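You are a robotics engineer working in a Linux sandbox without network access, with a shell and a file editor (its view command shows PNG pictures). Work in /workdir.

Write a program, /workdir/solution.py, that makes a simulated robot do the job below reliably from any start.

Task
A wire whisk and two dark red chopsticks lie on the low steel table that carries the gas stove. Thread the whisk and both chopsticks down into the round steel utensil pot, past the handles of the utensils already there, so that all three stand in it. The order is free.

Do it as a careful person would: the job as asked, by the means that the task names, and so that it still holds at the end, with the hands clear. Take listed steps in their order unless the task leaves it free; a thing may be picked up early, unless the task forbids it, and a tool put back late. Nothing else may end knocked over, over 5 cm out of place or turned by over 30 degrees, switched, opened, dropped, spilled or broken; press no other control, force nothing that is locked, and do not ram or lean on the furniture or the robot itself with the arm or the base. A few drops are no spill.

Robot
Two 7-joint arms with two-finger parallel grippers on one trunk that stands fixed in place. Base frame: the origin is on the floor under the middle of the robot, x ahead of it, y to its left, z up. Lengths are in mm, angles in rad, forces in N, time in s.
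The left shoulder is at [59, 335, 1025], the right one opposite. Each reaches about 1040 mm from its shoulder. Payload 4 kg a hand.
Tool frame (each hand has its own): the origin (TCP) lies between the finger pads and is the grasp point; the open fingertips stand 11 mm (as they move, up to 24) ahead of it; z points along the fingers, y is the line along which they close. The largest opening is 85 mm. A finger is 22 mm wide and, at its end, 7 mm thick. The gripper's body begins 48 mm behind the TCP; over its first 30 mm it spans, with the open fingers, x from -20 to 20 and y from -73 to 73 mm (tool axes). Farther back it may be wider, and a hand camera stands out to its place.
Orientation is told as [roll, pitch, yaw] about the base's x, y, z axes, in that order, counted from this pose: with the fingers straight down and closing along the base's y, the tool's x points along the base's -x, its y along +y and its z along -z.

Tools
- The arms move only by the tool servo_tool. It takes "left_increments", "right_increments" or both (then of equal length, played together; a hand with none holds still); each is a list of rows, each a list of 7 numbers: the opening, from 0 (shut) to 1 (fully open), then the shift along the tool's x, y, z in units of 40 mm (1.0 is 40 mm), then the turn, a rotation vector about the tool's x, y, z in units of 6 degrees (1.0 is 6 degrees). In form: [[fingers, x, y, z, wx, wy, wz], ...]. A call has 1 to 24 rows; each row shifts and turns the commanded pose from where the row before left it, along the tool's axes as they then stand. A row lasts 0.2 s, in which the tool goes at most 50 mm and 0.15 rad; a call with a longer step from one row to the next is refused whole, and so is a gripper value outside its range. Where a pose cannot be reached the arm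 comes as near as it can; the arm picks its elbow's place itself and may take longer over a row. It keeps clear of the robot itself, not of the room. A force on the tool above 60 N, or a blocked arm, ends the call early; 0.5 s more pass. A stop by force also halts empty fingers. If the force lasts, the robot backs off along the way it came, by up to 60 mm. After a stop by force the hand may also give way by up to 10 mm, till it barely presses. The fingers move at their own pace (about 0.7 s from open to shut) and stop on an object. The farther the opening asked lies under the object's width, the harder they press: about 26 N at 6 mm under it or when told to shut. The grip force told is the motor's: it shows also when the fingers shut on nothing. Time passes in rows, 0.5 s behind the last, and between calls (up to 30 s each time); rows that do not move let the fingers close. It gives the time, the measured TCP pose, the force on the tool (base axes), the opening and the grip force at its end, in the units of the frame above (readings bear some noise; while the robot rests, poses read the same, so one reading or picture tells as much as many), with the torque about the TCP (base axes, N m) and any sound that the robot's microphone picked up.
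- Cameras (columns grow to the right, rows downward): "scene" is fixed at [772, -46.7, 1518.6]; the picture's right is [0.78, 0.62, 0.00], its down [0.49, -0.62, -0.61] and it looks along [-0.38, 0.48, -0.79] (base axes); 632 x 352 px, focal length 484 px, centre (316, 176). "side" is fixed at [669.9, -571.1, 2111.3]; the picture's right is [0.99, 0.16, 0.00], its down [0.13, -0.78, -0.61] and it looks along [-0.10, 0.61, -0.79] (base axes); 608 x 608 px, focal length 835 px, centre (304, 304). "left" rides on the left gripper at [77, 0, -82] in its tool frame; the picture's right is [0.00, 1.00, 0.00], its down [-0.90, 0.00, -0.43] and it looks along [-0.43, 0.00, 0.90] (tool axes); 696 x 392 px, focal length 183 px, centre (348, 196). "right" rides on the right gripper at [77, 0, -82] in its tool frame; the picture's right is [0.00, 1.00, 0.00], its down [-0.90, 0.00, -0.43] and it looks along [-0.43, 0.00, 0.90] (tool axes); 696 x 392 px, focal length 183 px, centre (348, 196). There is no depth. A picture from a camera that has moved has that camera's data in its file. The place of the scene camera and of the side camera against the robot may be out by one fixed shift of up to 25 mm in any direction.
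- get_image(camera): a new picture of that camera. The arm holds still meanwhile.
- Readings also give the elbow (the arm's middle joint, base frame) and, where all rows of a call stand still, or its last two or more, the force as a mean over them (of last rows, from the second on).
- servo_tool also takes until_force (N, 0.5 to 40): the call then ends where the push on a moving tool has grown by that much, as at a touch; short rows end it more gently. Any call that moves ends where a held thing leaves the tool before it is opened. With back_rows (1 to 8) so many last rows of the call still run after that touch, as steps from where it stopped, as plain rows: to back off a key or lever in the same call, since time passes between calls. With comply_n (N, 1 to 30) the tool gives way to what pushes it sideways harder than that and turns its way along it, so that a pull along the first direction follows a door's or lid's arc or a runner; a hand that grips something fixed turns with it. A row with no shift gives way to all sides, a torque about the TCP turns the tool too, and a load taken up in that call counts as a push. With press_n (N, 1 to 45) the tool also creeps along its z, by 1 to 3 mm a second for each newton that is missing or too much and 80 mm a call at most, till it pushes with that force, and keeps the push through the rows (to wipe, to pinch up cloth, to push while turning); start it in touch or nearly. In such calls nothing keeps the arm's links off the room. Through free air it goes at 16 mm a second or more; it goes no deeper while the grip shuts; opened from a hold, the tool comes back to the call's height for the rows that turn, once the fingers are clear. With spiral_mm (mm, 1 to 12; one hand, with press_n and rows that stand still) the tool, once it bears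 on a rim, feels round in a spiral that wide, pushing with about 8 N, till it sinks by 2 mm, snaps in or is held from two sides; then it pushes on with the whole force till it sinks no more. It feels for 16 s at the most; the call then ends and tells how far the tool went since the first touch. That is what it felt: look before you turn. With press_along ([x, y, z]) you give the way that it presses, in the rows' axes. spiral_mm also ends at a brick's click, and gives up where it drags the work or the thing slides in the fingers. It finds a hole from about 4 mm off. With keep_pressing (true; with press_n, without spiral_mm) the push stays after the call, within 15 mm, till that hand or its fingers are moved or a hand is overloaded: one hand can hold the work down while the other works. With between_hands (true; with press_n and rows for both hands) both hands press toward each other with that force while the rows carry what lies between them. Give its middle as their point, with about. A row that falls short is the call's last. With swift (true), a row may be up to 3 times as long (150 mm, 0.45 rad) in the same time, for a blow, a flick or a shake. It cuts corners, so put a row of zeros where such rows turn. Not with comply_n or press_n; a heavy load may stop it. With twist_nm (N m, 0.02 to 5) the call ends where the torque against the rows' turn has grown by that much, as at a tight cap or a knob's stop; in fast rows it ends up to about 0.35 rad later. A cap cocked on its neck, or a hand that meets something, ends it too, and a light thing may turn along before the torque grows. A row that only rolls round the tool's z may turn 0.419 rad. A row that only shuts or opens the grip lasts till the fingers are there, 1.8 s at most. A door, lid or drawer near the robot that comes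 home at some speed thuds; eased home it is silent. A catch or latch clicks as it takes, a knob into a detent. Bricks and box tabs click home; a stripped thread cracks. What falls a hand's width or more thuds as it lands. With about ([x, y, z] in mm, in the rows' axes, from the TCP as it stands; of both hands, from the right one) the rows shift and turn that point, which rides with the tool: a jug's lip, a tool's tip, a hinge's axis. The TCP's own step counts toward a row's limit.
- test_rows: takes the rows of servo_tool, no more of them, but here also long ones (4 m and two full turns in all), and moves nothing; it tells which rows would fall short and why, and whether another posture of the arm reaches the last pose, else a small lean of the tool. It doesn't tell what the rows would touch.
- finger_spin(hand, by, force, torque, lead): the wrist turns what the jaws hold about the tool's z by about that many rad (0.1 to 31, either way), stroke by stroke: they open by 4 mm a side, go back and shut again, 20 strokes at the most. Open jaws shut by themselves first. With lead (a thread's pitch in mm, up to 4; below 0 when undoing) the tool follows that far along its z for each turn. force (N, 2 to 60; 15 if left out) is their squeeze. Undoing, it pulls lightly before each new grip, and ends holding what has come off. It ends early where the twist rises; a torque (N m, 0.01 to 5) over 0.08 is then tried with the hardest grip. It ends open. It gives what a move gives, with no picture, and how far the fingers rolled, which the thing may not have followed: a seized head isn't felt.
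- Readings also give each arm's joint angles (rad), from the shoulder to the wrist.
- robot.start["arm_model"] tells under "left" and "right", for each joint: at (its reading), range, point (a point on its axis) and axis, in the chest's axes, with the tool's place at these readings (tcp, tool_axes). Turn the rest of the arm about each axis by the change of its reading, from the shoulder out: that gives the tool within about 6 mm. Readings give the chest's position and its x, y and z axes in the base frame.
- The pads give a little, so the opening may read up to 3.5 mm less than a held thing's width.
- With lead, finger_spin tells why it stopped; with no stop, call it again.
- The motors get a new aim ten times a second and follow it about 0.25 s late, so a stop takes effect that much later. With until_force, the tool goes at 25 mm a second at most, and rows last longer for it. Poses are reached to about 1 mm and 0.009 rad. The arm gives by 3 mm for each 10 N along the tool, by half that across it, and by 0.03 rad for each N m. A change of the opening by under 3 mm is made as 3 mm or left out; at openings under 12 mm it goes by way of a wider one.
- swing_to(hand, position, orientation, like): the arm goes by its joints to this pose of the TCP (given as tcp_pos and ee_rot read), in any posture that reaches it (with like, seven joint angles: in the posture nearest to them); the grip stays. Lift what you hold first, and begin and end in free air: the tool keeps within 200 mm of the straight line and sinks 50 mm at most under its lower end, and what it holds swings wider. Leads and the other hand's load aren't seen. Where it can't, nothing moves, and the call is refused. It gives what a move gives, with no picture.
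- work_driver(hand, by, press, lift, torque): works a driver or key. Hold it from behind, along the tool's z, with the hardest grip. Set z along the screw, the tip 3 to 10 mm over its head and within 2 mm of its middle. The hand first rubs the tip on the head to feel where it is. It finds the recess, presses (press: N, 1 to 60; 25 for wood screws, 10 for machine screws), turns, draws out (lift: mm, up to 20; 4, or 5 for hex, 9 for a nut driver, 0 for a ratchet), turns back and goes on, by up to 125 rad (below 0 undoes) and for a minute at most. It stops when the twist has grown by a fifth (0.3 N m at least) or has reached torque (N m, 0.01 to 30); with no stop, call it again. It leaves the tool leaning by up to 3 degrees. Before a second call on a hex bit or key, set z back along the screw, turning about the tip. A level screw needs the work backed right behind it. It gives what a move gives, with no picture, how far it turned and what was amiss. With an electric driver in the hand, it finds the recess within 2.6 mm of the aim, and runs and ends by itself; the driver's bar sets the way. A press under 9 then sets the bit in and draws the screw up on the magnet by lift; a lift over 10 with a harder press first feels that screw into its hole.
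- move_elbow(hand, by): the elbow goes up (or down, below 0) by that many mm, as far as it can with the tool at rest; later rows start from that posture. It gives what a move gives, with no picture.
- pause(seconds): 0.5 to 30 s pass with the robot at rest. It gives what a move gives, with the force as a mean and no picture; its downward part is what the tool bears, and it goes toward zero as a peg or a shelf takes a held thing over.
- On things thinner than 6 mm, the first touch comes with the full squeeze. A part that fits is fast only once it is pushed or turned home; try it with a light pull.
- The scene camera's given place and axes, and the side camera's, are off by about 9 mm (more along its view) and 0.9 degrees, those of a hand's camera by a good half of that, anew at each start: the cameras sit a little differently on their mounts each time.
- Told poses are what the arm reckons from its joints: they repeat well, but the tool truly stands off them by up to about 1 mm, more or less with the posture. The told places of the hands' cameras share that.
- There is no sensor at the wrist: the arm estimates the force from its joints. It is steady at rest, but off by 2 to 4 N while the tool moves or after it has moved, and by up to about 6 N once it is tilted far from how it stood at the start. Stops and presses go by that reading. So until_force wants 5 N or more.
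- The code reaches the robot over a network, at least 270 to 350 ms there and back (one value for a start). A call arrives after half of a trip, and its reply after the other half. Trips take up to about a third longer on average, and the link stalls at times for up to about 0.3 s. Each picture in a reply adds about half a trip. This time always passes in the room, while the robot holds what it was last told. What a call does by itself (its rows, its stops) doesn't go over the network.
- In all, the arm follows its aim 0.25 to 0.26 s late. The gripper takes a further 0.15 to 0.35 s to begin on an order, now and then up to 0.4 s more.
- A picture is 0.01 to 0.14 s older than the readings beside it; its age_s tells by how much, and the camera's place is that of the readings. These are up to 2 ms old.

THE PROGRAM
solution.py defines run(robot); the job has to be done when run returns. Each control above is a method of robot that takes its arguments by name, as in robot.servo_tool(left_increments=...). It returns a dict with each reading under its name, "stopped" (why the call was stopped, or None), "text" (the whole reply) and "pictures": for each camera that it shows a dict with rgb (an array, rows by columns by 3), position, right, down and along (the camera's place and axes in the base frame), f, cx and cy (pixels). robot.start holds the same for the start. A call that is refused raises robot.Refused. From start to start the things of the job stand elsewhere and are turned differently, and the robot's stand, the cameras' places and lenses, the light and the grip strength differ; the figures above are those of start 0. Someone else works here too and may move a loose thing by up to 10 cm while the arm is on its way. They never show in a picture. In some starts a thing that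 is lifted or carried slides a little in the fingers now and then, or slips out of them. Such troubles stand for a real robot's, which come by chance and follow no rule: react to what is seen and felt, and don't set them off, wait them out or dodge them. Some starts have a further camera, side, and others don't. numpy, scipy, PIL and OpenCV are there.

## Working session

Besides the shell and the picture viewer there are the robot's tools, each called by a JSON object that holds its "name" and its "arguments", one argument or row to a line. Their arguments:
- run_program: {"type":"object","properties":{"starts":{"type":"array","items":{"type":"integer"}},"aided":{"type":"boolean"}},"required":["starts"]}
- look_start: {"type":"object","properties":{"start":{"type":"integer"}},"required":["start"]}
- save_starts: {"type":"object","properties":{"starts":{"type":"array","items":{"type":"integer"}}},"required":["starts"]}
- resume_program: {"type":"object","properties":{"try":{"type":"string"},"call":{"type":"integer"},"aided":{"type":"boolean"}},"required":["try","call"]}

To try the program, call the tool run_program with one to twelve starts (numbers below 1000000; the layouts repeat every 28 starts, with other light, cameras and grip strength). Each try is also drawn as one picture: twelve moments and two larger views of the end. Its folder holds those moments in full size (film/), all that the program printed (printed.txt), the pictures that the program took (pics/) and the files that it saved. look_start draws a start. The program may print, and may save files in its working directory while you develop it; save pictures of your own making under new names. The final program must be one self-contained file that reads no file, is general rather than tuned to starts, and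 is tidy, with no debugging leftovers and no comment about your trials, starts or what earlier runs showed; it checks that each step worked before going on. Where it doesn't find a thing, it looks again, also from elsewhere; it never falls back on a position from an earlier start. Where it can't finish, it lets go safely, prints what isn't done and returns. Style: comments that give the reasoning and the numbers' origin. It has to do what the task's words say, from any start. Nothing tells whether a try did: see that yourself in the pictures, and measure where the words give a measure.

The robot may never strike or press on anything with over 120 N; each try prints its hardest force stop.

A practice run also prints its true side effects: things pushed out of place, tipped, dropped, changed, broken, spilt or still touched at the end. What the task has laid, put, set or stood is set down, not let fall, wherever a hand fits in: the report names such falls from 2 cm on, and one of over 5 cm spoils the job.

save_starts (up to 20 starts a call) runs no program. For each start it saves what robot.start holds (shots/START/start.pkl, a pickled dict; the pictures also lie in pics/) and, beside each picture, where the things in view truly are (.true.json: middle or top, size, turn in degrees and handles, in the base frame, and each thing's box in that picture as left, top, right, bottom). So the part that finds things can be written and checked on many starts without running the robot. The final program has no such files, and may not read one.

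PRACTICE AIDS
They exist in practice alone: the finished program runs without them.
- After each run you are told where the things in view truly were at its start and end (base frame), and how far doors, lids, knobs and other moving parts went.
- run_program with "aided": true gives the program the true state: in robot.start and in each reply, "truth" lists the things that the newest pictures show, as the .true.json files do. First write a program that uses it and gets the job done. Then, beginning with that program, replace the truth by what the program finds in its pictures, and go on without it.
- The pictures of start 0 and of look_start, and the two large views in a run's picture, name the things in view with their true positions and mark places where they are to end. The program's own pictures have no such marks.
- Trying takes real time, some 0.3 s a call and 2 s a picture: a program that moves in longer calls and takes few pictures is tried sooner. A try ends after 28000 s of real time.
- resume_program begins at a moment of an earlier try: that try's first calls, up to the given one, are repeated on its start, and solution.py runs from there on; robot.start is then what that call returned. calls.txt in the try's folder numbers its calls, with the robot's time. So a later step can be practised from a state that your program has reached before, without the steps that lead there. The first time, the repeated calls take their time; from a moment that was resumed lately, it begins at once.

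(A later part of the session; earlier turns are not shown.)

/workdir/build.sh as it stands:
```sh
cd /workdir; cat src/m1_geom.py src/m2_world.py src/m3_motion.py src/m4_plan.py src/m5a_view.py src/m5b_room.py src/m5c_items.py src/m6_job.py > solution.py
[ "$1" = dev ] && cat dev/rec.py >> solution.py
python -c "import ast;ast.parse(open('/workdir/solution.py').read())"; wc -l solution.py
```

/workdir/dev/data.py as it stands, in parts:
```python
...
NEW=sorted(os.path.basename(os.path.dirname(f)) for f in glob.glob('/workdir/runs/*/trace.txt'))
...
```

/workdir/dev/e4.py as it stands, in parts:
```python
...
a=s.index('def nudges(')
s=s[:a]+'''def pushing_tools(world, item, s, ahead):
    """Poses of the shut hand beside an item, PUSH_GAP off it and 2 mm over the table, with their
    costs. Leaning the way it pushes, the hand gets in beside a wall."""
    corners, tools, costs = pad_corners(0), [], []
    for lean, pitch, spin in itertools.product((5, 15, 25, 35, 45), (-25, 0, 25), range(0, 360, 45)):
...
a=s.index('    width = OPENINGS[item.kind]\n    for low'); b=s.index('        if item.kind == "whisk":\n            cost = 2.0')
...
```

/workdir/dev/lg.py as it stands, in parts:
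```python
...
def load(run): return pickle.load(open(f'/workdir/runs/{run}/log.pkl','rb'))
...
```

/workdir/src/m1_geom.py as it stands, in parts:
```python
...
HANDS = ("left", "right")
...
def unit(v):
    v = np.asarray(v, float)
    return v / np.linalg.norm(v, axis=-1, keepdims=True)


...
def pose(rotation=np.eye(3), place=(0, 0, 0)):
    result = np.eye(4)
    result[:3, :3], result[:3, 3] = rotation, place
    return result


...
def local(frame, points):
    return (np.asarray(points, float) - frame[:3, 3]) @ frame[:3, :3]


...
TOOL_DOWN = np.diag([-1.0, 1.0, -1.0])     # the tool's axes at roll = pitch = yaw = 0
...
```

{"name": "run_program", "arguments": {
  "starts": [2000,2001,2002,2003,2004,2005,2006,2007,2008,2009,2010,2011]
}}

```text
start 2000: the program ran to its end; ended at 797 s after 332 calls; force stops 0; side effects: none; picture: runs/023_start2000/film.png
truly, at the start (base frame, mm): whisk middle [680.0, -20.0, 707.0], turned 0.0 degrees; red lacquer chopstick middle [709.0, -216.0, 683.0], turned 174.0 degrees; red lacquer chopstick middle [630.0, -120.0, 683.0], turned 0.0 degrees; black wok middle [712.0, 236.0, 912.0], turned -132.0 degrees; near burner knob middle [532.0, 295.0, 789.0], turned to 0.0 degrees (shut 0.0, open 160.0); glass wok lid middle [765.0, 295.0, 984.0], turned 0.0 degrees; steel worktop first drawer middle [750.0, -575.0, 648.0], slid to 0.0 (shut 0.0, open 464.0); slotted wooden block middle [845.0, -115.0, 750.0], turned 0.0 degrees
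truly, at the end (base frame, mm): whisk middle [933.0, 53.0, 817.0], turned 24.0 degrees; red lacquer chopstick middle [914.0, 30.0, 783.0], turned 69.0 degrees; red lacquer chopstick middle [903.0, 39.0, 784.0], turned -107.0 degrees; far burner knob middle [532.0, 630.0, 789.0], turned to 0.0 degrees (shut 0.0, open 160.0)
truly, parts that move: near burner knob turns from 0 (shut) to 160 (open) degrees: 0 at the start, 0 to 0 on the way, 0 at the end; steel worktop first drawer slides from 0 (shut) to 464 (open) mm: 0 at the start, 0 to 0 on the way, 0 at the end; far burner knob turns from 0 (shut) to 160 (open) degrees: 0 at the start, 0 to 0 on the way, 0 at the end; steel worktop first left door turns from 0 (shut) to 92 (open) degrees: 0 at the start, 0 to 0 on the way, 0 at the end
Looking again: the fingers shut to 0.0 mm on the whisk.
Looking again: the whisk did not come up with the hand.
All three stand in the pot.

start 2001: the program ran to its end; ended at 807 s after 326 calls; force stops 0; side effects: none; picture: runs/023_start2001/film.png
truly, at the start (base frame, mm): whisk middle [635.0, 3.0, 707.0], turned 165.0 degrees; red lacquer chopstick middle [615.0, -254.0, 683.0], turned -147.0 degrees; red lacquer chopstick middle [630.0, -170.0, 683.0], turned 0.0 degrees; near burner knob middle [532.0, 245.0, 789.0], turned to 0.0 degrees (shut 0.0, open 160.0); black wok middle [712.0, 186.0, 912.0], turned -132.0 degrees; glass wok lid middle [765.0, 245.0, 984.0], turned 0.0 degrees; slotted wooden block middle [845.0, -165.0, 750.0], turned 0.0 degrees; steel worktop first drawer middle [750.0, -625.0, 648.0], slid to 0.0 (shut 0.0, open 464.0)
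truly, at the end (base frame, mm): whisk middle [939.0, 7.0, 814.0], turned 22.0 degrees; red lacquer chopstick middle [909.0, -22.0, 780.0], turned -86.0 degrees; red lacquer chopstick middle [922.0, -22.0, 790.0], turned -138.0 degrees; far burner knob middle [532.0, 580.0, 789.0], turned to 0.0 degrees (shut 0.0, open 160.0)
truly, parts that move: near burner knob turns from 0 (shut) to 160 (open) degrees: 0 at the start, 0 to 0 on the way, 0 at the end; steel worktop first drawer slides from 0 (shut) to 464 (open) mm: 0 at the start, 0 to 0 on the way, 0 at the end; far burner knob turns from 0 (shut) to 160 (open) degrees: 0 at the start, 0 to 0 on the way, 0 at the end; hood oil tray slides from 0 (shut) to 70 (open) mm: 0 at the start, 0 to 0 on the way, 0 at the end
Looking again: a swing ended early: stopped (right hand): the held thing left the tool; the commanded pose is now the measured one.
Looking again: the chopstick did not come up with the hand.
All three stand in the pot.

start 2002: the program ran to its end; ended at 612 s after 238 calls; force stops 0; side effects: none; picture: runs/023_start2002/film.png
truly, at the start (base frame, mm): whisk middle [683.0, 21.0, 707.0], turned 177.0 degrees; red lacquer chopstick middle [630.0, -200.0, 683.0], turned 0.0 degrees; red lacquer chopstick middle [630.0, -120.0, 683.0], turned 0.0 degrees; near burner knob middle [532.0, 295.0, 789.0], turned to 0.0 degrees (shut 0.0, open 160.0); black wok middle [712.0, 236.0, 912.0], turned -132.0 degrees; glass wok lid middle [765.0, 295.0, 984.0], turned 0.0 degrees; slotted wooden block middle [845.0, -115.0, 750.0], turned 0.0 degrees; steel worktop first drawer middle [750.0, -575.0, 648.0], slid to 0.0 (shut 0.0, open 464.0)
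truly, at the end (base frame, mm): whisk middle [941.0, 46.0, 820.0], turned 18.0 degrees; red lacquer chopstick middle [917.0, 38.0, 782.0], turned -122.0 degrees; red lacquer chopstick middle [913.0, 47.0, 784.0], turned -123.0 degrees; far burner knob middle [532.0, 630.0, 789.0], turned to 0.0 degrees (shut 0.0, open 160.0)
truly, parts that move: near burner knob turns from 0 (shut) to 160 (open) degrees: 0 at the start, 0 to 0 on the way, 0 at the end; steel worktop first drawer slides from 0 (shut) to 464 (open) mm: 0 at the start, 0 to 0 on the way, 0 at the end; far burner knob turns from 0 (shut) to 160 (open) degrees: 0 at the start, 0 to 0 on the way, 0 at the end; steel worktop first left door turns from 0 (shut) to 92 (open) degrees: 0 at the start, 0 to 0 on the way, 0 at the end
All three stand in the pot.

start 2003: the program ran to its end; ended at 632 s after 265 calls; force stops 0; side effects: none; picture: runs/023_start2003/film.png
truly, at the start (base frame, mm): whisk middle [634.0, 21.0, 707.0], turned 171.0 degrees; utensil pot top [935.0, -35.0, 684.0], turned 0.0 degrees; red lacquer chopstick middle [660.0, -259.0, 683.0], turned -173.0 degrees; red lacquer chopstick middle [630.0, -170.0, 683.0], turned 0.0 degrees; near burner knob middle [532.0, 245.0, 789.0], turned to 0.0 degrees (shut 0.0, open 160.0); black wok middle [712.0, 186.0, 912.0], turned -132.0 degrees; glass wok lid middle [765.0, 245.0, 984.0], turned 0.0 degrees; slotted wooden block middle [845.0, -165.0, 750.0], turned 0.0 degrees
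truly, at the end (base frame, mm): whisk middle [920.0, 2.0, 826.0], turned 51.0 degrees; utensil pot top [935.0, -35.0, 684.0], turned 0.0 degrees; red lacquer chopstick middle [906.0, -15.0, 782.0], turned 80.0 degrees; red lacquer chopstick middle [917.0, -27.0, 792.0], turned -121.0 degrees; far burner knob middle [532.0, 580.0, 789.0], turned to 0.0 degrees (shut 0.0, open 160.0)
truly, parts that move: near burner knob turns from 0 (shut) to 160 (open) degrees: 0 at the start, 0 to 0 on the way, 0 at the end; far burner knob turns from 0 (shut) to 160 (open) degrees: 0 at the start, 0 to 0 on the way, 0 at the end; steel worktop first drawer slides from 0 (shut) to 464 (open) mm: 0 at the start, 0 to 0 on the way, 0 at the end; steel worktop first left door turns from 0 (shut) to 92 (open) degrees: 0 at the start, 0 to 0 on the way, 0 at the end
All three stand in the pot.

start 2004: the program ran to its end; ended at 772 s after 316 calls; force stops 0; side effects: none; picture: runs/023_start2004/film.png
truly, at the start (base frame, mm): whisk middle [679.0, 13.0, 707.0], turned 177.0 degrees; red lacquer chopstick middle [656.0, -259.0, 683.0], turned 11.0 degrees; red lacquer chopstick middle [630.0, -170.0, 683.0], turned 0.0 degrees; black wok middle [712.0, 186.0, 912.0], turned -132.0 degrees; near burner knob middle [532.0, 245.0, 789.0], turned to 0.0 degrees (shut 0.0, open 160.0); glass wok lid middle [765.0, 245.0, 984.0], turned 0.0 degrees; steel skimmer middle [916.0, -80.0, 811.0], turned 64.0 degrees
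truly, at the end (base frame, mm): whisk middle [939.0, -6.0, 818.0], turned 32.0 degrees; red lacquer chopstick middle [916.0, -18.0, 783.0], turned -118.0 degrees; red lacquer chopstick middle [904.0, -8.0, 785.0], turned -112.0 degrees; far burner knob middle [532.0, 580.0, 789.0], turned to 0.0 degrees (shut 0.0, open 160.0)
truly, parts that move: near burner knob turns from 0 (shut) to 160 (open) degrees: 0 at the start, 0 to 0 on the way, 0 at the end; far burner knob turns from 0 (shut) to 160 (open) degrees: 0 at the start, 0 to 0 on the way, 0 at the end; steel worktop first drawer slides from 0 (shut) to 464 (open) mm: 0 at the start, 0 to 0 on the way, 0 at the end
Looking again: the whisk did not come up with the hand.
Looking again: the chopstick did not come up with the hand.
Looking again: the chopstick did not come up with the hand.
All three stand in the pot.

start 2005: the program ran to its end; ended at 647 s after 272 calls; force stops 0; side effects: none; picture: runs/023_start2005/film.png
truly, at the start (base frame, mm): whisk middle [555.0, -452.0, 707.0], turned -58.0 degrees; utensil pot top [707.0, -686.0, 684.0], turned -45.0 degrees; red lacquer chopstick middle [446.0, -739.0, 683.0], turned -36.0 degrees; red lacquer chopstick middle [396.0, -566.0, 683.0], turned -45.0 degrees; near burner knob middle [620.0, -203.0, 789.0], turned to 0.0 degrees (shut 0.0, open 160.0); steel skimmer middle [662.0, -704.0, 811.0], turned 19.0 degrees; steel ladle middle [672.0, -717.0, 820.0], turned 15.0 degrees; slotted wooden block middle [552.0, -714.0, 750.0], turned -45.0 degrees; black wok middle [706.0, -372.0, 912.0], turned -177.0 degrees; steel wok turner middle [690.0, -728.0, 826.0], turned 14.0 degrees; steel utensil pot middle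 [707.0, -686.0, 755.0], turned -45.0 degrees; glass wok lid middle [785.0, -368.0, 984.0], turned -45.0 degrees; far burner knob middle [857.0, 34.0, 789.0], turned to 0.0 degrees (shut 0.0, open 160.0)
truly, at the end (base frame, mm): whisk middle [729.0, -661.0, 819.0], turned -15.0 degrees; red lacquer chopstick middle [704.0, -656.0, 780.0], turned -146.0 degrees; red lacquer chopstick middle [696.0, -642.0, 788.0], turned -148.0 degrees; dish dryer lid middle [263.0, 776.0, 1130.0], turned to -0.0 degrees (shut 0.0, open 100.0); dish dryer timer middle [311.0, 757.0, 842.0], turned to 0.0 degrees (shut 0.0, open 300.0); dish dryer middle [187.0, 852.0, 1065.0], turned 45.0 degrees
truly, parts that move: near burner knob turns from 0 (shut) to 160 (open) degrees: 0 at the start, 0 to 0 on the way, 0 at the end; far burner knob turns from 0 (shut) to 160 (open) degrees: 0 at the start, 0 to 0 on the way, 0 at the end; steel worktop first drawer slides from 0 (shut) to 464 (open) mm: 0 at the start, 0 to 0 on the way, 0 at the end; steel worktop first left door turns from 0 (shut) to 92 (open) degrees: 0 at the start, 0 to 0 on the way, 0 at the end; dish dryer lid turns from 0 (shut) to 100 (open) degrees: -0 at the start, -0 to -0 on the way, -0 at the end; dish dryer timer turns from 0 (shut) to 300 (open) degrees: 0 at the start, 0 to 0 on the way, 0 at the end
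Looking again: the chopstick did not come up with the hand.
All three stand in the pot.

start 2006: the program ran to its end; ended at 723 s after 295 calls; force stops 0; side effects: none; picture: runs/023_start2006/film.png
truly, at the start (base frame, mm): whisk middle [680.0, -70.0, 707.0], turned 0.0 degrees; red lacquer chopstick middle [672.0, -275.0, 683.0], turned 6.0 degrees; red lacquer chopstick middle [630.0, -170.0, 683.0], turned 0.0 degrees; near burner knob middle [532.0, 245.0, 789.0], turned to 0.0 degrees (shut 0.0, open 160.0); black wok middle [712.0, 186.0, 912.0], turned -132.0 degrees; glass wok lid middle [765.0, 245.0, 984.0], turned 0.0 degrees; slotted wooden block middle [845.0, -165.0, 750.0], turned 0.0 degrees; steel skimmer middle [916.0, -80.0, 811.0], turned 64.0 degrees; steel ladle middle [932.0, -82.0, 820.0], turned 60.0 degrees
truly, at the end (base frame, mm): whisk middle [937.0, 3.0, 819.0], turned 17.0 degrees; red lacquer chopstick middle [914.0, -13.0, 783.0], turned -116.0 degrees; red lacquer chopstick middle [910.0, -6.0, 783.0], turned -116.0 degrees; far burner knob middle [532.0, 580.0, 789.0], turned to 0.0 degrees (shut 0.0, open 160.0)
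truly, parts that move: near burner knob turns from 0 (shut) to 160 (open) degrees: 0 at the start, 0 to 0 on the way, 0 at the end; far burner knob turns from 0 (shut) to 160 (open) degrees: 0 at the start, 0 to 0 on the way, 0 at the end; steel worktop first drawer slides from 0 (shut) to 464 (open) mm: 0 at the start, 0 to 0 on the way, 0 at the end; steel worktop first left door turns from 0 (shut) to 92 (open) degrees: 0 at the start, 0 to 0 on the way, 0 at the end
Looking again: the fingers shut to 0.0 mm on the chopstick.
All three stand in the pot.

start 2007: the program ran to its end; ended at 617 s after 249 calls; force stops 0; side effects: none; picture: runs/023_start2007/film.png
truly, at the start (base frame, mm): whisk middle [693.0, 47.0, 707.0], turned 6.0 degrees; red lacquer chopstick middle [701.0, -158.0, 683.0], turned 14.0 degrees; red lacquer chopstick middle [630.0, -70.0, 683.0], turned 0.0 degrees; near burner knob middle [532.0, 345.0, 789.0], turned to 0.0 degrees (shut 0.0, open 160.0); black wok middle [712.0, 286.0, 912.0], turned -132.0 degrees; glass wok lid middle [765.0, 345.0, 984.0], turned 0.0 degrees
truly, at the end (base frame, mm): whisk middle [934.0, 95.0, 818.0], turned 38.0 degrees; red lacquer chopstick middle [900.0, 88.0, 785.0], turned -103.0 degrees; red lacquer chopstick middle [910.0, 81.0, 780.0], turned -96.0 degrees
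truly, parts that move: near burner knob turns from 0 (shut) to 160 (open) degrees: 0 at the start, 0 to 0 on the way, 0 at the end; steel worktop first drawer slides from 0 (shut) to 464 (open) mm: 0 at the start, 0 to 0 on the way, 0 at the end
All three stand in the pot.

start 2008: the program ran to its end; ended at 820 s after 331 calls; force stops 0; side effects: whisk was dropped, not set down; picture: runs/023_start2008/film.png
truly, at the start (base frame, mm): whisk middle [738.0, 104.0, 707.0], turned 175.0 degrees; red lacquer chopstick middle [680.0, -150.0, 683.0], turned 0.0 degrees; red lacquer chopstick middle [684.0, -51.0, 683.0], turned -33.0 degrees; near burner knob middle [582.0, 345.0, 789.0], turned to 0.0 degrees (shut 0.0, open 160.0); black wok middle [762.0, 286.0, 912.0], turned -132.0 degrees; glass wok lid middle [815.0, 345.0, 984.0], turned 0.0 degrees
truly, at the end (base frame, mm): whisk middle [950.0, 120.0, 706.0], turned -161.0 degrees; red lacquer chopstick middle [968.0, 92.0, 781.0], turned -124.0 degrees; red lacquer chopstick middle [976.0, 94.0, 782.0], turned -125.0 degrees
truly, parts that move: near burner knob turns from 0 (shut) to 160 (open) degrees: 0 at the start, 0 to 0 on the way, 0 at the end; steel worktop first drawer slides from 0 (shut) to 464 (open) mm: 0 at the start, 0 to 0 on the way, 0 at the end
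Looking again: the whisk is no longer where it was.
Looking again: a swing ended early: stopped (left hand): the held thing left the tool; the commanded pose is now the measured one.
Looking again: the whisk found no way down to the pot's floor.
Not set into the pot: whisk.

start 2009: the program ran to its end; ended at 613 s after 250 calls; force stops 0; side effects: none; picture: runs/023_start2009/film.png
truly, at the start (base frame, mm): whisk middle [675.0, 3.0, 707.0], turned -7.0 degrees; utensil pot top [935.0, -35.0, 684.0], turned 0.0 degrees; red lacquer chopstick middle [632.0, -274.0, 683.0], turned -171.0 degrees; red lacquer chopstick middle [642.0, -126.0, 683.0], turned 38.0 degrees; near burner knob middle [532.0, 245.0, 789.0], turned to 0.0 degrees (shut 0.0, open 160.0); black wok middle [712.0, 186.0, 912.0], turned -132.0 degrees; glass wok lid middle [765.0, 245.0, 984.0], turned 0.0 degrees; steel worktop first drawer middle [750.0, -625.0, 648.0], slid to 0.0 (shut 0.0, open 464.0); slotted wooden block middle [845.0, -165.0, 750.0], turned 0.0 degrees; steel skimmer middle [916.0, -80.0, 811.0], turned 64.0 degrees; steel ladle middle [932.0, -82.0, 820.0], turned 60.0 degrees
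truly, at the end (base frame, mm): whisk middle [935.0, -2.0, 819.0], turned 27.0 degrees; utensil pot top [935.0, -35.0, 684.0], turned 0.0 degrees; red lacquer chopstick middle [911.0, -10.0, 782.0], turned -111.0 degrees; red lacquer chopstick middle [902.0, -7.0, 787.0], turned -111.0 degrees; far burner knob middle [532.0, 580.0, 789.0], turned to 0.0 degrees (shut 0.0, open 160.0)
truly, parts that move: near burner knob turns from 0 (shut) to 160 (open) degrees: 0 at the start, 0 to 0 on the way, 0 at the end; steel worktop first drawer slides from 0 (shut) to 464 (open) mm: 0 at the start, 0 to 0 on the way, 0 at the end; far burner knob turns from 0 (shut) to 160 (open) degrees: 0 at the start, 0 to 0 on the way, 0 at the end
All three stand in the pot.

start 2010: the program ran to its end; ended at 578 s after 231 calls; force stops 0; side effects: none; picture: runs/023_start2010/film.png
truly, at the start (base frame, mm): whisk middle [703.0, -11.0, 707.0], turned 29.0 degrees; red lacquer chopstick middle [661.0, -262.0, 683.0], turned -18.0 degrees; red lacquer chopstick middle [630.0, -170.0, 683.0], turned 0.0 degrees; near burner knob middle [532.0, 245.0, 789.0], turned to 0.0 degrees (shut 0.0, open 160.0); black wok middle [712.0, 186.0, 912.0], turned -132.0 degrees; glass wok lid middle [765.0, 245.0, 984.0], turned 0.0 degrees; slotted wooden block middle [845.0, -165.0, 750.0], turned 0.0 degrees; steel skimmer middle [916.0, -80.0, 811.0], turned 64.0 degrees; steel ladle middle [932.0, -82.0, 820.0], turned 60.0 degrees; far burner knob middle [532.0, 580.0, 789.0], turned to 0.0 degrees (shut 0.0, open 160.0)
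truly, at the end (base frame, mm): whisk middle [942.0, -2.0, 820.0], turned 14.0 degrees; red lacquer chopstick middle [920.0, -12.0, 782.0], turned -126.0 degrees; red lacquer chopstick middle [917.0, -4.0, 783.0], turned -126.0 degrees; far burner knob middle [532.0, 580.0, 789.0], turned to 0.0 degrees (shut 0.0, open 160.0)
truly, parts that move: near burner knob turns from 0 (shut) to 160 (open) degrees: 0 at the start, 0 to 0 on the way, 0 at the end; far burner knob turns from 0 (shut) to 160 (open) degrees: 0 at the start, 0 to 0 on the way, 0 at the end; steel worktop first drawer slides from 0 (shut) to 464 (open) mm: 0 at the start, 0 to 0 on the way, 0 at the end; steel worktop first left door turns from 0 (shut) to 92 (open) degrees: 0 at the start, 0 to 0 on the way, 0 at the end
All three stand in the pot.

start 2011: the program ran to its end; ended at 677 s after 271 calls; force stops 0; side effects: none; picture: runs/023_start2011/film.png
truly, at the start (base frame, mm): whisk middle [688.0, -2.0, 707.0], turned -179.0 degrees; red lacquer chopstick middle [690.0, -224.0, 683.0], turned 178.0 degrees; red lacquer chopstick middle [630.0, -120.0, 683.0], turned 0.0 degrees; near burner knob middle [532.0, 295.0, 789.0], turned to 0.0 degrees (shut 0.0, open 160.0); black wok middle [712.0, 236.0, 912.0], turned -132.0 degrees; glass wok lid middle [765.0, 295.0, 984.0], turned 0.0 degrees; slotted wooden block middle [845.0, -115.0, 750.0], turned 0.0 degrees; steel worktop first drawer middle [750.0, -575.0, 648.0], slid to 0.0 (shut 0.0, open 464.0)
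truly, at the end (base frame, mm): whisk middle [937.0, 44.0, 819.0], turned 35.0 degrees; red lacquer chopstick middle [907.0, 38.0, 783.0], turned 74.0 degrees; red lacquer chopstick middle [901.0, 41.0, 787.0], turned -109.0 degrees; far burner knob middle [532.0, 630.0, 789.0], turned to 0.0 degrees (shut 0.0, open 160.0)
truly, parts that move: near burner knob turns from 0 (shut) to 160 (open) degrees: 0 at the start, 0 to 0 on the way, 0 at the end; steel worktop first drawer slides from 0 (shut) to 464 (open) mm: 0 at the start, 0 to 0 on the way, 0 at the end; far burner knob turns from 0 (shut) to 160 (open) degrees: 0 at the start, 0 to 0 on the way, 0 at the end; steel worktop first left door turns from 0 (shut) to 92 (open) degrees: 0 at the start, 0 to 0 on the way, 0 at the end
Looking again: a swing ended early: stopped (right hand): the held thing left the tool; the commanded pose is now the measured one.
All three stand in the pot.
```

View /workdir/runs/023_start2008/film.png

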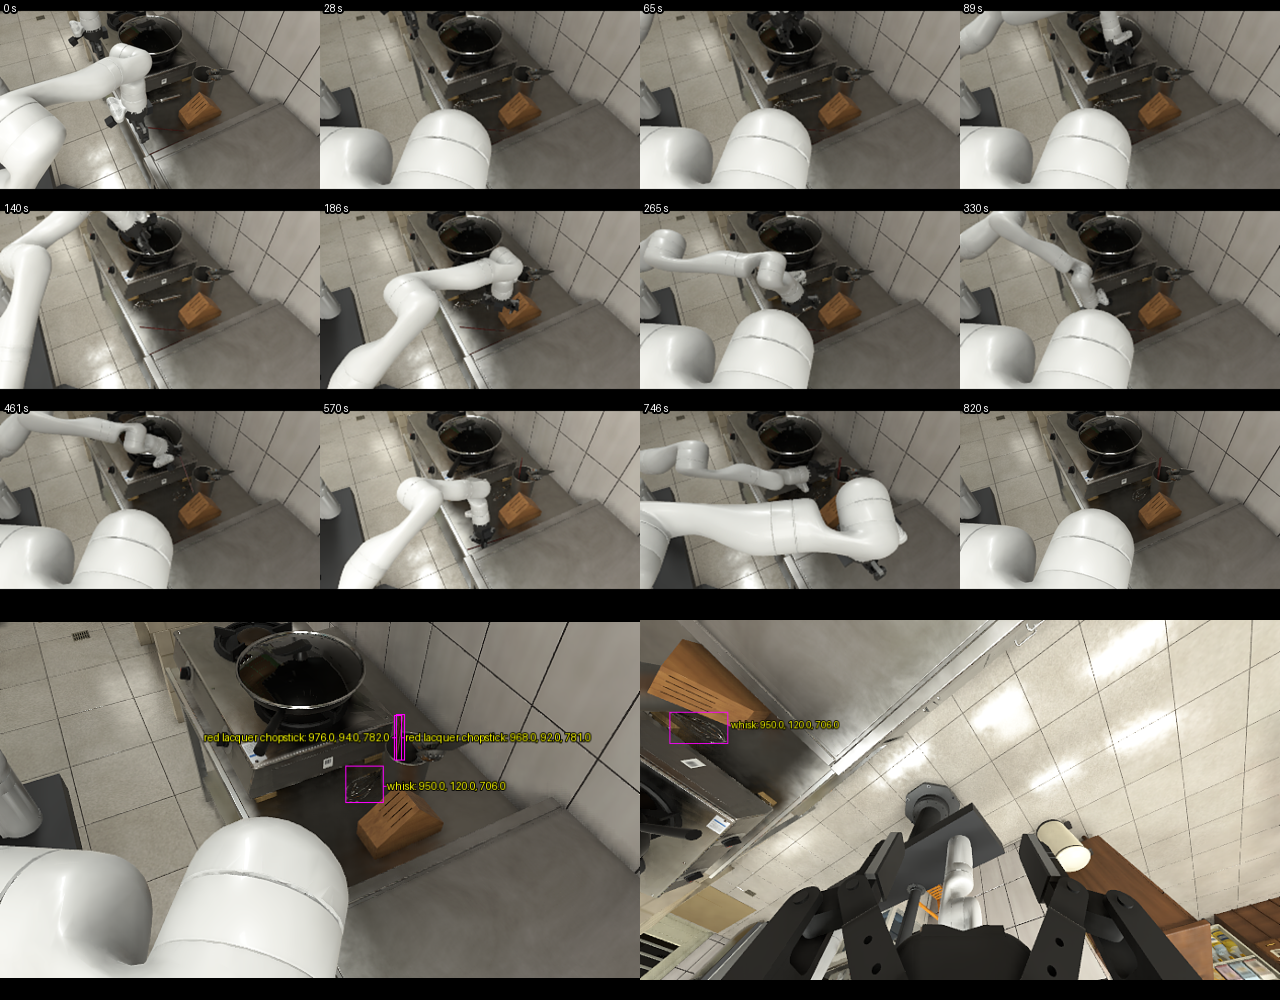

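```bash
cd /workdir; ls runs/023_start2008 runs/023_start2008/pics | head -120 | tr '\n' ' '; echo; awk '{printf "%s:%s ", $1, substr($4,1,2)}' runs/023_start2008/calls.txt | cut -c1-2200; sh build.sh dev
```

```text
runs/023_start2008: calls.txt film film.png pics printed.txt solution.py  runs/023_start2008/pics: 000_left.json 000_left.png 000_right.json 000_right.png 000_scene.json 000_scene.png 000_side.json 000_side.png 023_left.json 023_left.png 027_left.json 027_left.png 033_left.json 033_left.png 039_left.json 039_left.png 047_left.json 047_left.png 052_left.json 052_left.png 056_left.json 056_left.png 065_right.json 065_right.png 069_right.json 069_right.png 073_right.json 073_right.png 076_right.json 076_right.png 081_right.json 081_right.png 085_right.json 085_right.png 090_right.json 090_right.png 098_right.json 098_right.png 101_right.json 101_right.png 106_right.json 106_right.png 115_left.json 115_left.png 121_left.json 121_left.png 126_left.json 126_left.png 129_left.json 129_left.png 134_left.json 134_left.png 148_left.json 148_left.png 152_left.json 152_left.png 156_left.json 156_left.png 160_left.json 160_left.png 177_right.json 177_right.png 191_left.json 191_left.png 195_left.json 195_left.png 198_left.json 198_left.png 202_left.json 202_left.png 205_left.json 205_left.png 209_left.json 209_left.png 211_left.json 211_left.png 216_left.json 216_left.png 230_right.json 230_right.png 233_right.json 233_right.png 250_left.json 250_left.png 254_left.json 254_left.png 257_left.json 257_left.png 266_right.json 266_right.png 279_right.json 279_right.png 282_right.json 282_right.png 287_right.json 287_right.png 291_right.json 291_right.png 294_right.json 294_right.png 302_right.json 302_right.png 304_right.json 304_right.png 310_left.json 310_left.png 314_left.json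 314_left.png 318_left.json 318_left.png 322_left.json 
1:se 2:se 3:sw 4:sw 5:sw 6:sw 7:sw 8:sw 9:sw 10:sw 11:sw 12:sw 13:sw 14:sw 15:sw 16:ge 17:sw 18:sw 19:ge 20:sw 21:sw 22:sw 23:ge 24:sw 25:sw 26:sw 27:ge 28:sw 29:sw 30:sw 31:sw 32:sw 33:ge 34:sw 35:sw 36:sw 37:ge 38:sw 39:sw 40:ge 41:sw 42:sw 43:sw 44:sw 45:sw 46:sw 47:ge 48:sw 49:sw 50:ge 51:sw 52:sw 53:ge 54:sw 55:sw 56:ge 57:sw 58:sw 59:sw 60:ge 61:sw 62:sw 63:ge 64:sw 65:sw 66:sw 67:ge 68:sw 69:sw 70:sw 71:sw 72:sw 73:ge 74:sw 75:sw 76:ge 77:sw 78:sw 79:sw 80:ge 81:sw 82:sw 83:sw 84:se 85:sw 86:sw 87:sw 88:ge 89:sw 90:sw 91:sw 92:se 93:ge 94:sw 95:sw 96:sw 97:ge 98:sw 99:sw 100:ge 101:se 102:sw 103:sw 104:ge 105:se 106:se 107:se 108:se 109:se 110:sw 111:se 112:sw 113:sw 114:sw 115:se 116:ge 117:sw 118:sw 119:sw 120:ge 121:sw 122:sw 123:ge 124:se 125:sw 126:sw 127:ge 128:se 129:se 130:se 131:se 132:se 133:sw 134:sw 135:sw 136:sw 137:sw 138:sw 139:sw 140:sw 141:sw 142:ge 143:sw 144:sw 145:sw 146:sw 147:sw 148:sw 149:se 150:sw 151:sw 152:sw 153:se 154:ge 155:sw 156:sw 157:sw 158:ge 159:sw 160:sw 161:ge 162:sw 163:sw 164:ge 165:sw 166:sw 167:ge 168:sw 169:sw 170:sw 171:ge 172:sw 173:ge 174:se 175:sw 176:sw 177:ge 178:se 179:se 180:se 181:se 182:se 183:se 184:sw 185:sw 186:sw 187:sw 188:sw 189:sw 190:ge 191:se 192:se 193:ge 194:se 195:se 196:se 197:se 198:se 199:se 200:sw 201:sw 202:sw 203:sw 204:sw 205:sw 206:sw 207:se 208:ge 209:sw 210:sw 211:sw 212:ge 213:sw 214:sw 215:ge 216:sw 217:sw 218:sw 219:se 220:sw 221:sw 222:sw 223:ge 224:se 225:se 226:se 227:se 228:se 229:se 230:sw 231:sw 232:sw 233:sw 234:se 235:ge 236:sw 237:sw 238:ge 239:sw 240:sw 241:sw 242:ge 243:sw 244:sw 245:sw 246:ge 247:sw 248:sw 249:ge 250:sw 251:sw 252:sw 253:sw 254:sw 255:sw 256:ge 257:sw 258:ge 259:sw 260:sw 261:sw 262:sw 263:sw 264:ge 265:sw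 266:sw 267:sw 268:ge 269:sw 270:sw 271:ge 272:se 273:sw 274:sw 275:ge 276:se 277:se 278:se 279:se 280:se 281:se 282:sw 283:sw 284:sw 285:sw 286:sw 287:sw 288:sw 289:sw 290:ge 291:se 292:se 293:ge 294:se 295:se 296:se 297:se 298:se 299:se 300:sw 301:sw 302:sw 303:sw 304:sw 305:sw 306:sw 307:se 308:ge 309:sw 310:sw 311:sw 312:ge 313:sw 314:sw 315:ge 316:sw 317:sw 318:sw 319:sw 320:sw 321:ge 322:sw 323:sw 324:sw 325:ge 326:sw 327:sw 328:ge 329:sw 330:s
1619 solution.py
```

{"name": "run_program", "arguments": {
  "starts": [2008],
  "aided": true
}}

```text
start 2008: the program ran to its end; ended at 692 s after 277 calls; force stops 0; side effects: none; picture: runs/024_start2008/film.png
truly, at the start (base frame, mm): whisk middle [738.0, 104.0, 707.0], turned 175.0 degrees; red lacquer chopstick middle [680.0, -150.0, 683.0], turned 0.0 degrees; red lacquer chopstick middle [684.0, -51.0, 683.0], turned -33.0 degrees; near burner knob middle [582.0, 345.0, 789.0], turned to 0.0 degrees (shut 0.0, open 160.0); black wok middle [762.0, 286.0, 912.0], turned -132.0 degrees; glass wok lid middle [815.0, 345.0, 984.0], turned 0.0 degrees
truly, at the end (base frame, mm): whisk middle [987.0, 94.0, 818.0], turned 37.0 degrees; red lacquer chopstick middle [965.0, 66.0, 790.0], turned -140.0 degrees; red lacquer chopstick middle [972.0, 72.0, 788.0], turned -153.0 degrees
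truly, parts that move: near burner knob turns from 0 (shut) to 160 (open) degrees: 0 at the start, 0 to 0 on the way, 0 at the end; steel worktop first drawer slides from 0 (shut) to 464 (open) mm: 0 at the start, 0 to 0 on the way, 0 at the end
```

```bash
cd /workdir; sed -n 126,152p runs/023_start2008/calls.txt | tr '\n' ';'; cat > solution.py <<'EOF'
import numpy as np, pickle
def run(robot):
    r=robot.start; out=[r]
    print({k:r[k] for k in r if k.startswith('left_') or k=='stopped' or k=='t'})
    for c in ('right','left','scene','side'):
        p=robot.get_image(camera=c); out.append(p)
        print(c,[t for t in p['truth'] if t['name']=='whisk'])
    pickle.dump(out,open('log.pkl','wb'))
EOF
python - <<'EOF'
import cv2,numpy as np
ims=[cv2.imread('/workdir/runs/023_start2008/pics/'+f) for f in ('160_left.png','177_right.png')]
im=np.vstack([(255*(cv2.resize(i,None,fx=1.5,fy=1.5,interpolation=cv2.INTER_CUBIC)/255.)**.75).astype(np.uint8) for i in ims]); cv2.imwrite('/workdir/v/a.png',im)
EOF
```

```text
126 324.2 s swing_to;127 324.6 s get_image;128 326.1 s servo_tool;129 330.2 s servo_tool;130 331.5 s servo_tool;131 333.9 s servo_tool;132 336.1 s servo_tool;133 340.2 s swing_to;134 342.4 s swing_to;135 344.8 s swing_to;136 347.4 s swing_to;137 349.7 s swing_to;138 352.1 s swing_to;139 356.1 s swing_to;140 358.4 s swing_to;141 360.6 s swing_to;142 360.9 s get_image;143 364.1 s swing_to;144 366.8 s swing_to;145 369.2 s swing_to;146 374.5 s swing_to;147 377.1 s swing_to;148 379.1 s swing_to;149 381.6 s servo_tool;150 383.7 s swing_to;151 385.7 s swing_to;152 387.5 s swing_to;
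```

{"name": "resume_program", "arguments": {
  "try": "runs/023_start2008",
  "call": 145,
  "aided": true
}}

```text
start 2008: the program ran to its end; ended at 372 s after 4 calls; force stops 0; side effects: whisk is still touched; picture: runs/025_start2008/film.png
truly, at the start (base frame, mm): whisk middle [738.0, 104.0, 707.0], turned 175.0 degrees; red lacquer chopstick middle [680.0, -150.0, 683.0], turned 0.0 degrees; red lacquer chopstick middle [684.0, -51.0, 683.0], turned -33.0 degrees; near burner knob middle [582.0, 345.0, 789.0], turned to 0.0 degrees (shut 0.0, open 160.0); black wok middle [762.0, 286.0, 912.0], turned -132.0 degrees; glass wok lid middle [815.0, 345.0, 984.0], turned 0.0 degrees
truly, at the end (base frame, mm): whisk middle [1017.0, 112.0, 1017.0], turned -180.0 degrees; red lacquer chopstick middle [680.0, -150.0, 683.0], turned 0.0 degrees; red lacquer chopstick middle [684.0, -51.0, 683.0], turned -33.0 degrees; steel ladle middle [982.0, 18.0, 820.0], turned 60.0 degrees; steel skimmer middle [966.0, 20.0, 811.0], turned 64.0 degrees; steel wok turner middle [1002.0, 23.0, 826.0], turned 59.0 degrees; glass wok lid middle [815.0, 345.0, 984.0], turned 0.0 degrees; steel utensil pot middle [985.0, 65.0, 755.0], turned 0.0 degrees; black wok middle [762.0, 286.0, 912.0], turned -132.0 degrees; slotted wooden block middle [895.0, -65.0, 750.0], turned 0.0 degrees; hood oil tray middle [1010.0, 400.0, 1348.0], slid to 0.0 (shut 0.0, open 70.0)
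truly, parts that move: near burner knob turns from 0 (shut) to 160 (open) degrees: 0 at the start, 0 to 0 on the way, 0 at the end; far burner knob turns from 0 (shut) to 160 (open) degrees: 0 at the start, 0 to 0 on the way, 0 at the end; steel worktop first drawer slides from 0 (shut) to 464 (open) mm: 0 at the start, 0 to 0 on the way, 0 at the end; hood oil tray slides from 0 (shut) to 70 (open) mm: 0 at the start, 0 to 0 on the way, 0 at the end
{'stopped': None, 't': 369.2, 'left_tcp_pos': [984.6, 110.2, 1048.1], 'left_ee_rot': [-0.302, -1.206, 0.616], 'left_force': [-0.3, 1.9, -1.0], 'left_ft_torque': [0.28, -0.19, -0.41], 'left_width': 40.7, 'left_gripper_force': 22.2, 'left_joint angles': [0.457, 1.251, 0.136, 0.328, 0.939, 0.773, 1.829], 'left_elbow': [421.0, 158.1, 1156.0]}
right [{'name': 'whisk', 'centre': [1017.0, 112.0, 1017.0], 'size': [289.0, 56.0, 53.0], 'yaw': -180.0, 'tilt': 65, 'foot_top_z': [874.0, 1161.0], 'handles': [[1049.0, 120.0, 943.0]]}]
left [{'name': 'whisk', 'centre': [1017.0, 112.0, 1017.0], 'size': [289.0, 56.0, 53.0], 'yaw': -180.0, 'tilt': 65, 'foot_top_z': [874.0, 1161.0], 'handles': [[1049.0, 120.0, 943.0]]}]
scene [{'name': 'whisk', 'centre': [1017.0, 112.0, 1017.0], 'size': [289.0, 56.0, 53.0], 'yaw': -180.0, 'tilt': 65, 'foot_top_z': [874.0, 1161.0], 'handles': [[1049.0, 120.0, 943.0]]}]
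side [{'name': 'whisk', 'centre': [1017.0, 112.0, 1017.0], 'size': [289.0, 56.0, 53.0], 'yaw': -180.0, 'tilt': 65, 'foot_top_z': [874.0, 1161.0], 'handles': [[1048.0, 120.0, 943.0]]}]
```

View /workdir/v/a.png

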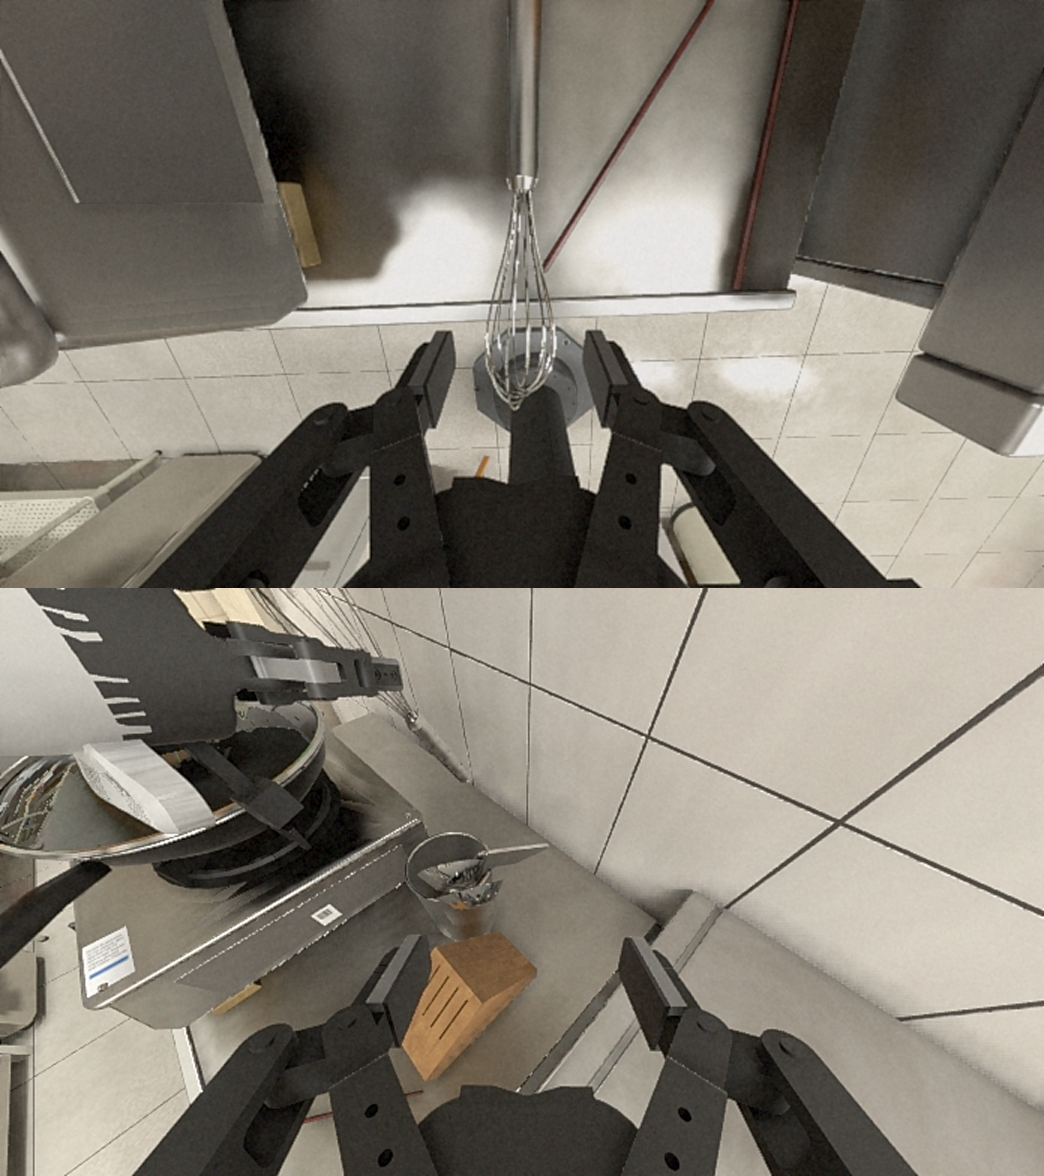

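```bash
cd /workdir; sh build.sh; cd dev; cat > sw2.py <<'EOF'
from data import *
rows=[]
for run in NEW:
    if int(run[:3])<15 or run[:3] in('020','025') or not os.path.exists('/workdir/runs/%s/log.pkl'%run): continue
    L=load(run); cur=None
    slips=sum('left the tool' in (x[2].get('stopped') or '') for x in L)
    for i,(n,kw,r) in enumerate(L):
        if 'left_width' not in r or 'truth' not in r: continue
        for h in HANDS:
            k=h+'_increments'
            if k in kw and kw[k][0]==[0.0]*7 and 30<r[h+'_width']<58:
                T=pose(Rotation.from_euler('xyz',r[h+'_ee_rot']).as_matrix()@TOOL_DOWN,r[h+'_tcp_pos'])
                cur=dict(run=run,h=h,i=i,F=r[h+'_gripper_force'],w=r[h+'_width'],roll=np.degrees(np.arcsin(T[2,1])),seq=[],slips=slips); rows.append(cur)
        if cur:
            h=cur['h']
            if not 25<r[h+'_width']<58: cur['end']='lost' if r[h+'_width']<25 else 'ok'; cur=None; continue
            if kw.get('hand',h)!=h: continue
            T=pose(Rotation.from_euler('xyz',r[h+'_ee_rot']).as_matrix()@TOOL_DOWN,r[h+'_tcp_pos'])
            t=[t for t in r['truth'] if t['name']=='whisk']
            if t and t[0].get('handles'):
                a=local(T,t[0]['handles'][0]); c=local(T,t[0]['centre']); d=unit(a-c)
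                cur['seq'].append((np.degrees(np.arctan2(d[2],d[0])),np.degrees(np.arcsin(d[1])),r[h+'_width'],a))
pickle.dump(rows,open('/workdir/v/holds.pkl','wb'))
for c in sorted(rows,key=lambda c:c['F']):
    s=c['seq']
    if len(s)<2: continue
    print(c['run'][:3],c['run'][9:].ljust(4),c['h'][0],'F%.0f r%+3.0f w%.1f>%.1f s%d'%(c['F'],c['roll'],c['w'],s[-1][2],c['slips']),c.get('end'),'p%.0f:'%s[0][0],' '.join('%.0f'%(x[0]-s[0][0]) for x in s[1:9]))
EOF
python sw2.py
```

```text
1558 solution.py
017 40   r F19 r+18 w41.2>41.2 s0 ok p-8: 7 7 8 8 8 8 8 8
019 50   r F21 r+18 w41.6>41.6 s0 ok p-7: -0 1 1 0 1 1 1 1
017 35   r F22 r+18 w46.4>46.4 s0 ok p5: -0 -1 -0 0 0 0 -0 0
016 18   r F24 r+18 w41.5>41.2 s0 ok p-7: -0 0 -0 0 1 0 1 -0
016 26   r F24 r+18 w44.4>44.4 s0 ok p-7: 6 7 6 6 7 7 7 7
019 52   l F24 r-18 w43.9>43.2 s0 ok p29: 30 28 28 29 28 28 26 26
024 2008 l F24 r-18 w39.6>39.6 s0 ok p17: -0 -0 -0 0 1 1 0 0
017 30   r F25 r+18 w41.6>41.2 s0 ok p-7: -1 0 1 1 0 0 1 1
021 101  r F25 r-18 w41.1>40.8 s0 ok p17: -0 0 -0 1 -0 0 0 0
015 15   r F25 r-18 w44.4>44.4 s0 ok p16: 2 2 2 2 2 2 2 2
021 101  r F25 r-18 w40.1>40.1 s0 ok p17: -1 -0 0 -0 -0 -0 -0 0
015 0    l F26 r+18 w43.5>42.5 s2 lost p16: 0 0 3 3
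015 0    l F26 r+18 w46.5>44.5 s2 ok p8: -0 -1 0 -0 -0 0 -0 0
016 23   l F26 r+18 w43.7>38.5 s2 ok p3: -0 6 7 6 7 6 6 6
016 23   r F26 r +0 w48.1>47.6 s2 lost p29: 28
015 17   r F26 r-18 w40.7>40.7 s0 ok p15: 0 0 1 0 0 -0 0 0
016 23   r F27 r+18 w46.8>46.0 s2 lost p16: -1 48
016 16   r F27 r-18 w41.2>38.4 s1 ok p17: -0 0 -0 -0 2 2 2 2
018 8    l F27 r-18 w44.6>44.6 s0 ok p18: -0 0 0 -0 -0 -0 -0 0
021 128  r F27 r-18 w43.6>43.6 s0 ok p17: -0 0 0 0 -0 1 0 -0
022 133  r F27 r+18 w44.1>40.7 s2 ok p5: -1 -1 -0 0 -0 1 1 0
022 133  r F28 r+18 w42.6>40.7 s2 ok p17: -0 -0 -1 5 8 8 8 8
017 39   l F28 r+18 w44.5>44.2 s2 ok p-7: -0 0 0 -0 0 0 0 1
017 32   l F28 r-18 w45.5>42.3 s1 ok p18: 2 5 5 6 5 5 5 5
021 128  r F28 r-18 w43.9>43.9 s0 ok p17: 0 0 0 -0 0 0 1 1
016 22   r F28 r+18 w40.9>40.9 s0 ok p-7: 0 0 0 0 0 0 0 1
017 38   r F29 r-18 w45.0>38.8 s0 ok p17: 0 1 0 0 0 -0 0 0
016 19   l F29 r +0 w47.2>46.8 s0 ok p-7: 26 20 20 20 19 19 19 20
017 37   r F29 r-18 w44.8>43.5 s2 ok p17: 1 1 1 1 1 1 1 1
021 110  r F30 r+18 w43.0>43.0 s4 ok p-0: -0 0 -0 0 -0 1 0 -1
021 110  r F31 r+18 w44.1>39.2 s4 ok p-13: 1 6 9 9 10 9 9 10
017 31   r F32 r+18 w44.6>44.6 s0 ok p-7: 2 2 2 3 3 3 4 4
022 146  r F32 r-18 w44.8>36.0 s3 ok p-7: 0 1 6 6 6 7 7 10
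022 146  r F32 r-18 w45.6>37.6 s3 ok p17: -1 1 0 1 1 5 4 5
016 21   r F32 r+18 w40.9>40.9 s0 ok p4: 0 -0 -0 0 -0 0 0 0
016 21   r F33 r+18 w44.5>44.5 s0 ok p4: -1 0 0 -0 0
016 20   l F33 r-18 w40.3>40.3 s0 ok p17: -0 -0 -0 0 0 -0 0 1
015 14   r F35 r-18 w44.1>42.3 s0 ok p17: -1 2 3 3 2 3 2 2
018 64   l F35 r-18 w44.5>44.2 s0 ok p17: -1 0 -0 -0 0 0 0 0
019 59   r F35 r+18 w41.6>41.6 s0 ok p-7: 15 15 16 16 16 16 16 16
021 119  r F36 r+18 w45.6>45.6 s0 ok p5: -0 -0 -1 -1 -0 -0 -0 -0
021 119  l F36 r+18 w46.5>46.5 s0 ok p16: -0 -0 -0 -1 -0 0 -1 -1
017 29   r F39 r-18 w44.8>43.6 s3 lost p15: 5
017 29   r F39 r-18 w44.4>40.4 s3 ok p11: 3 8 7 7 8 8 8 7
018 36   l F40 r-18 w44.1>44.1 s0 ok p17: -1 0 0 -1 -0 -1 0 0
016 24   l F42 r-18 w43.7>43.7 s0 ok p18: -0 -1 -0 -0 0 -0 -0 -0
016 27   r F42 r +0 w42.5>38.5 s2 ok p-7: -0 0 1 1 1 2 2 2
016 25   l F43 r-18 w43.9>43.9 s0 ok p17: 0 0 -0 -0 -0 -0 -0 0
017 33   l F43 r+18 w45.2>42.4 s2 ok p-13: -0 0 4 4 5 5 5 4
017 34   r F45 r+18 w42.0>42.0 s1 ok p-7: -0 0 -0 -0 -1 -0 -1 -0
```

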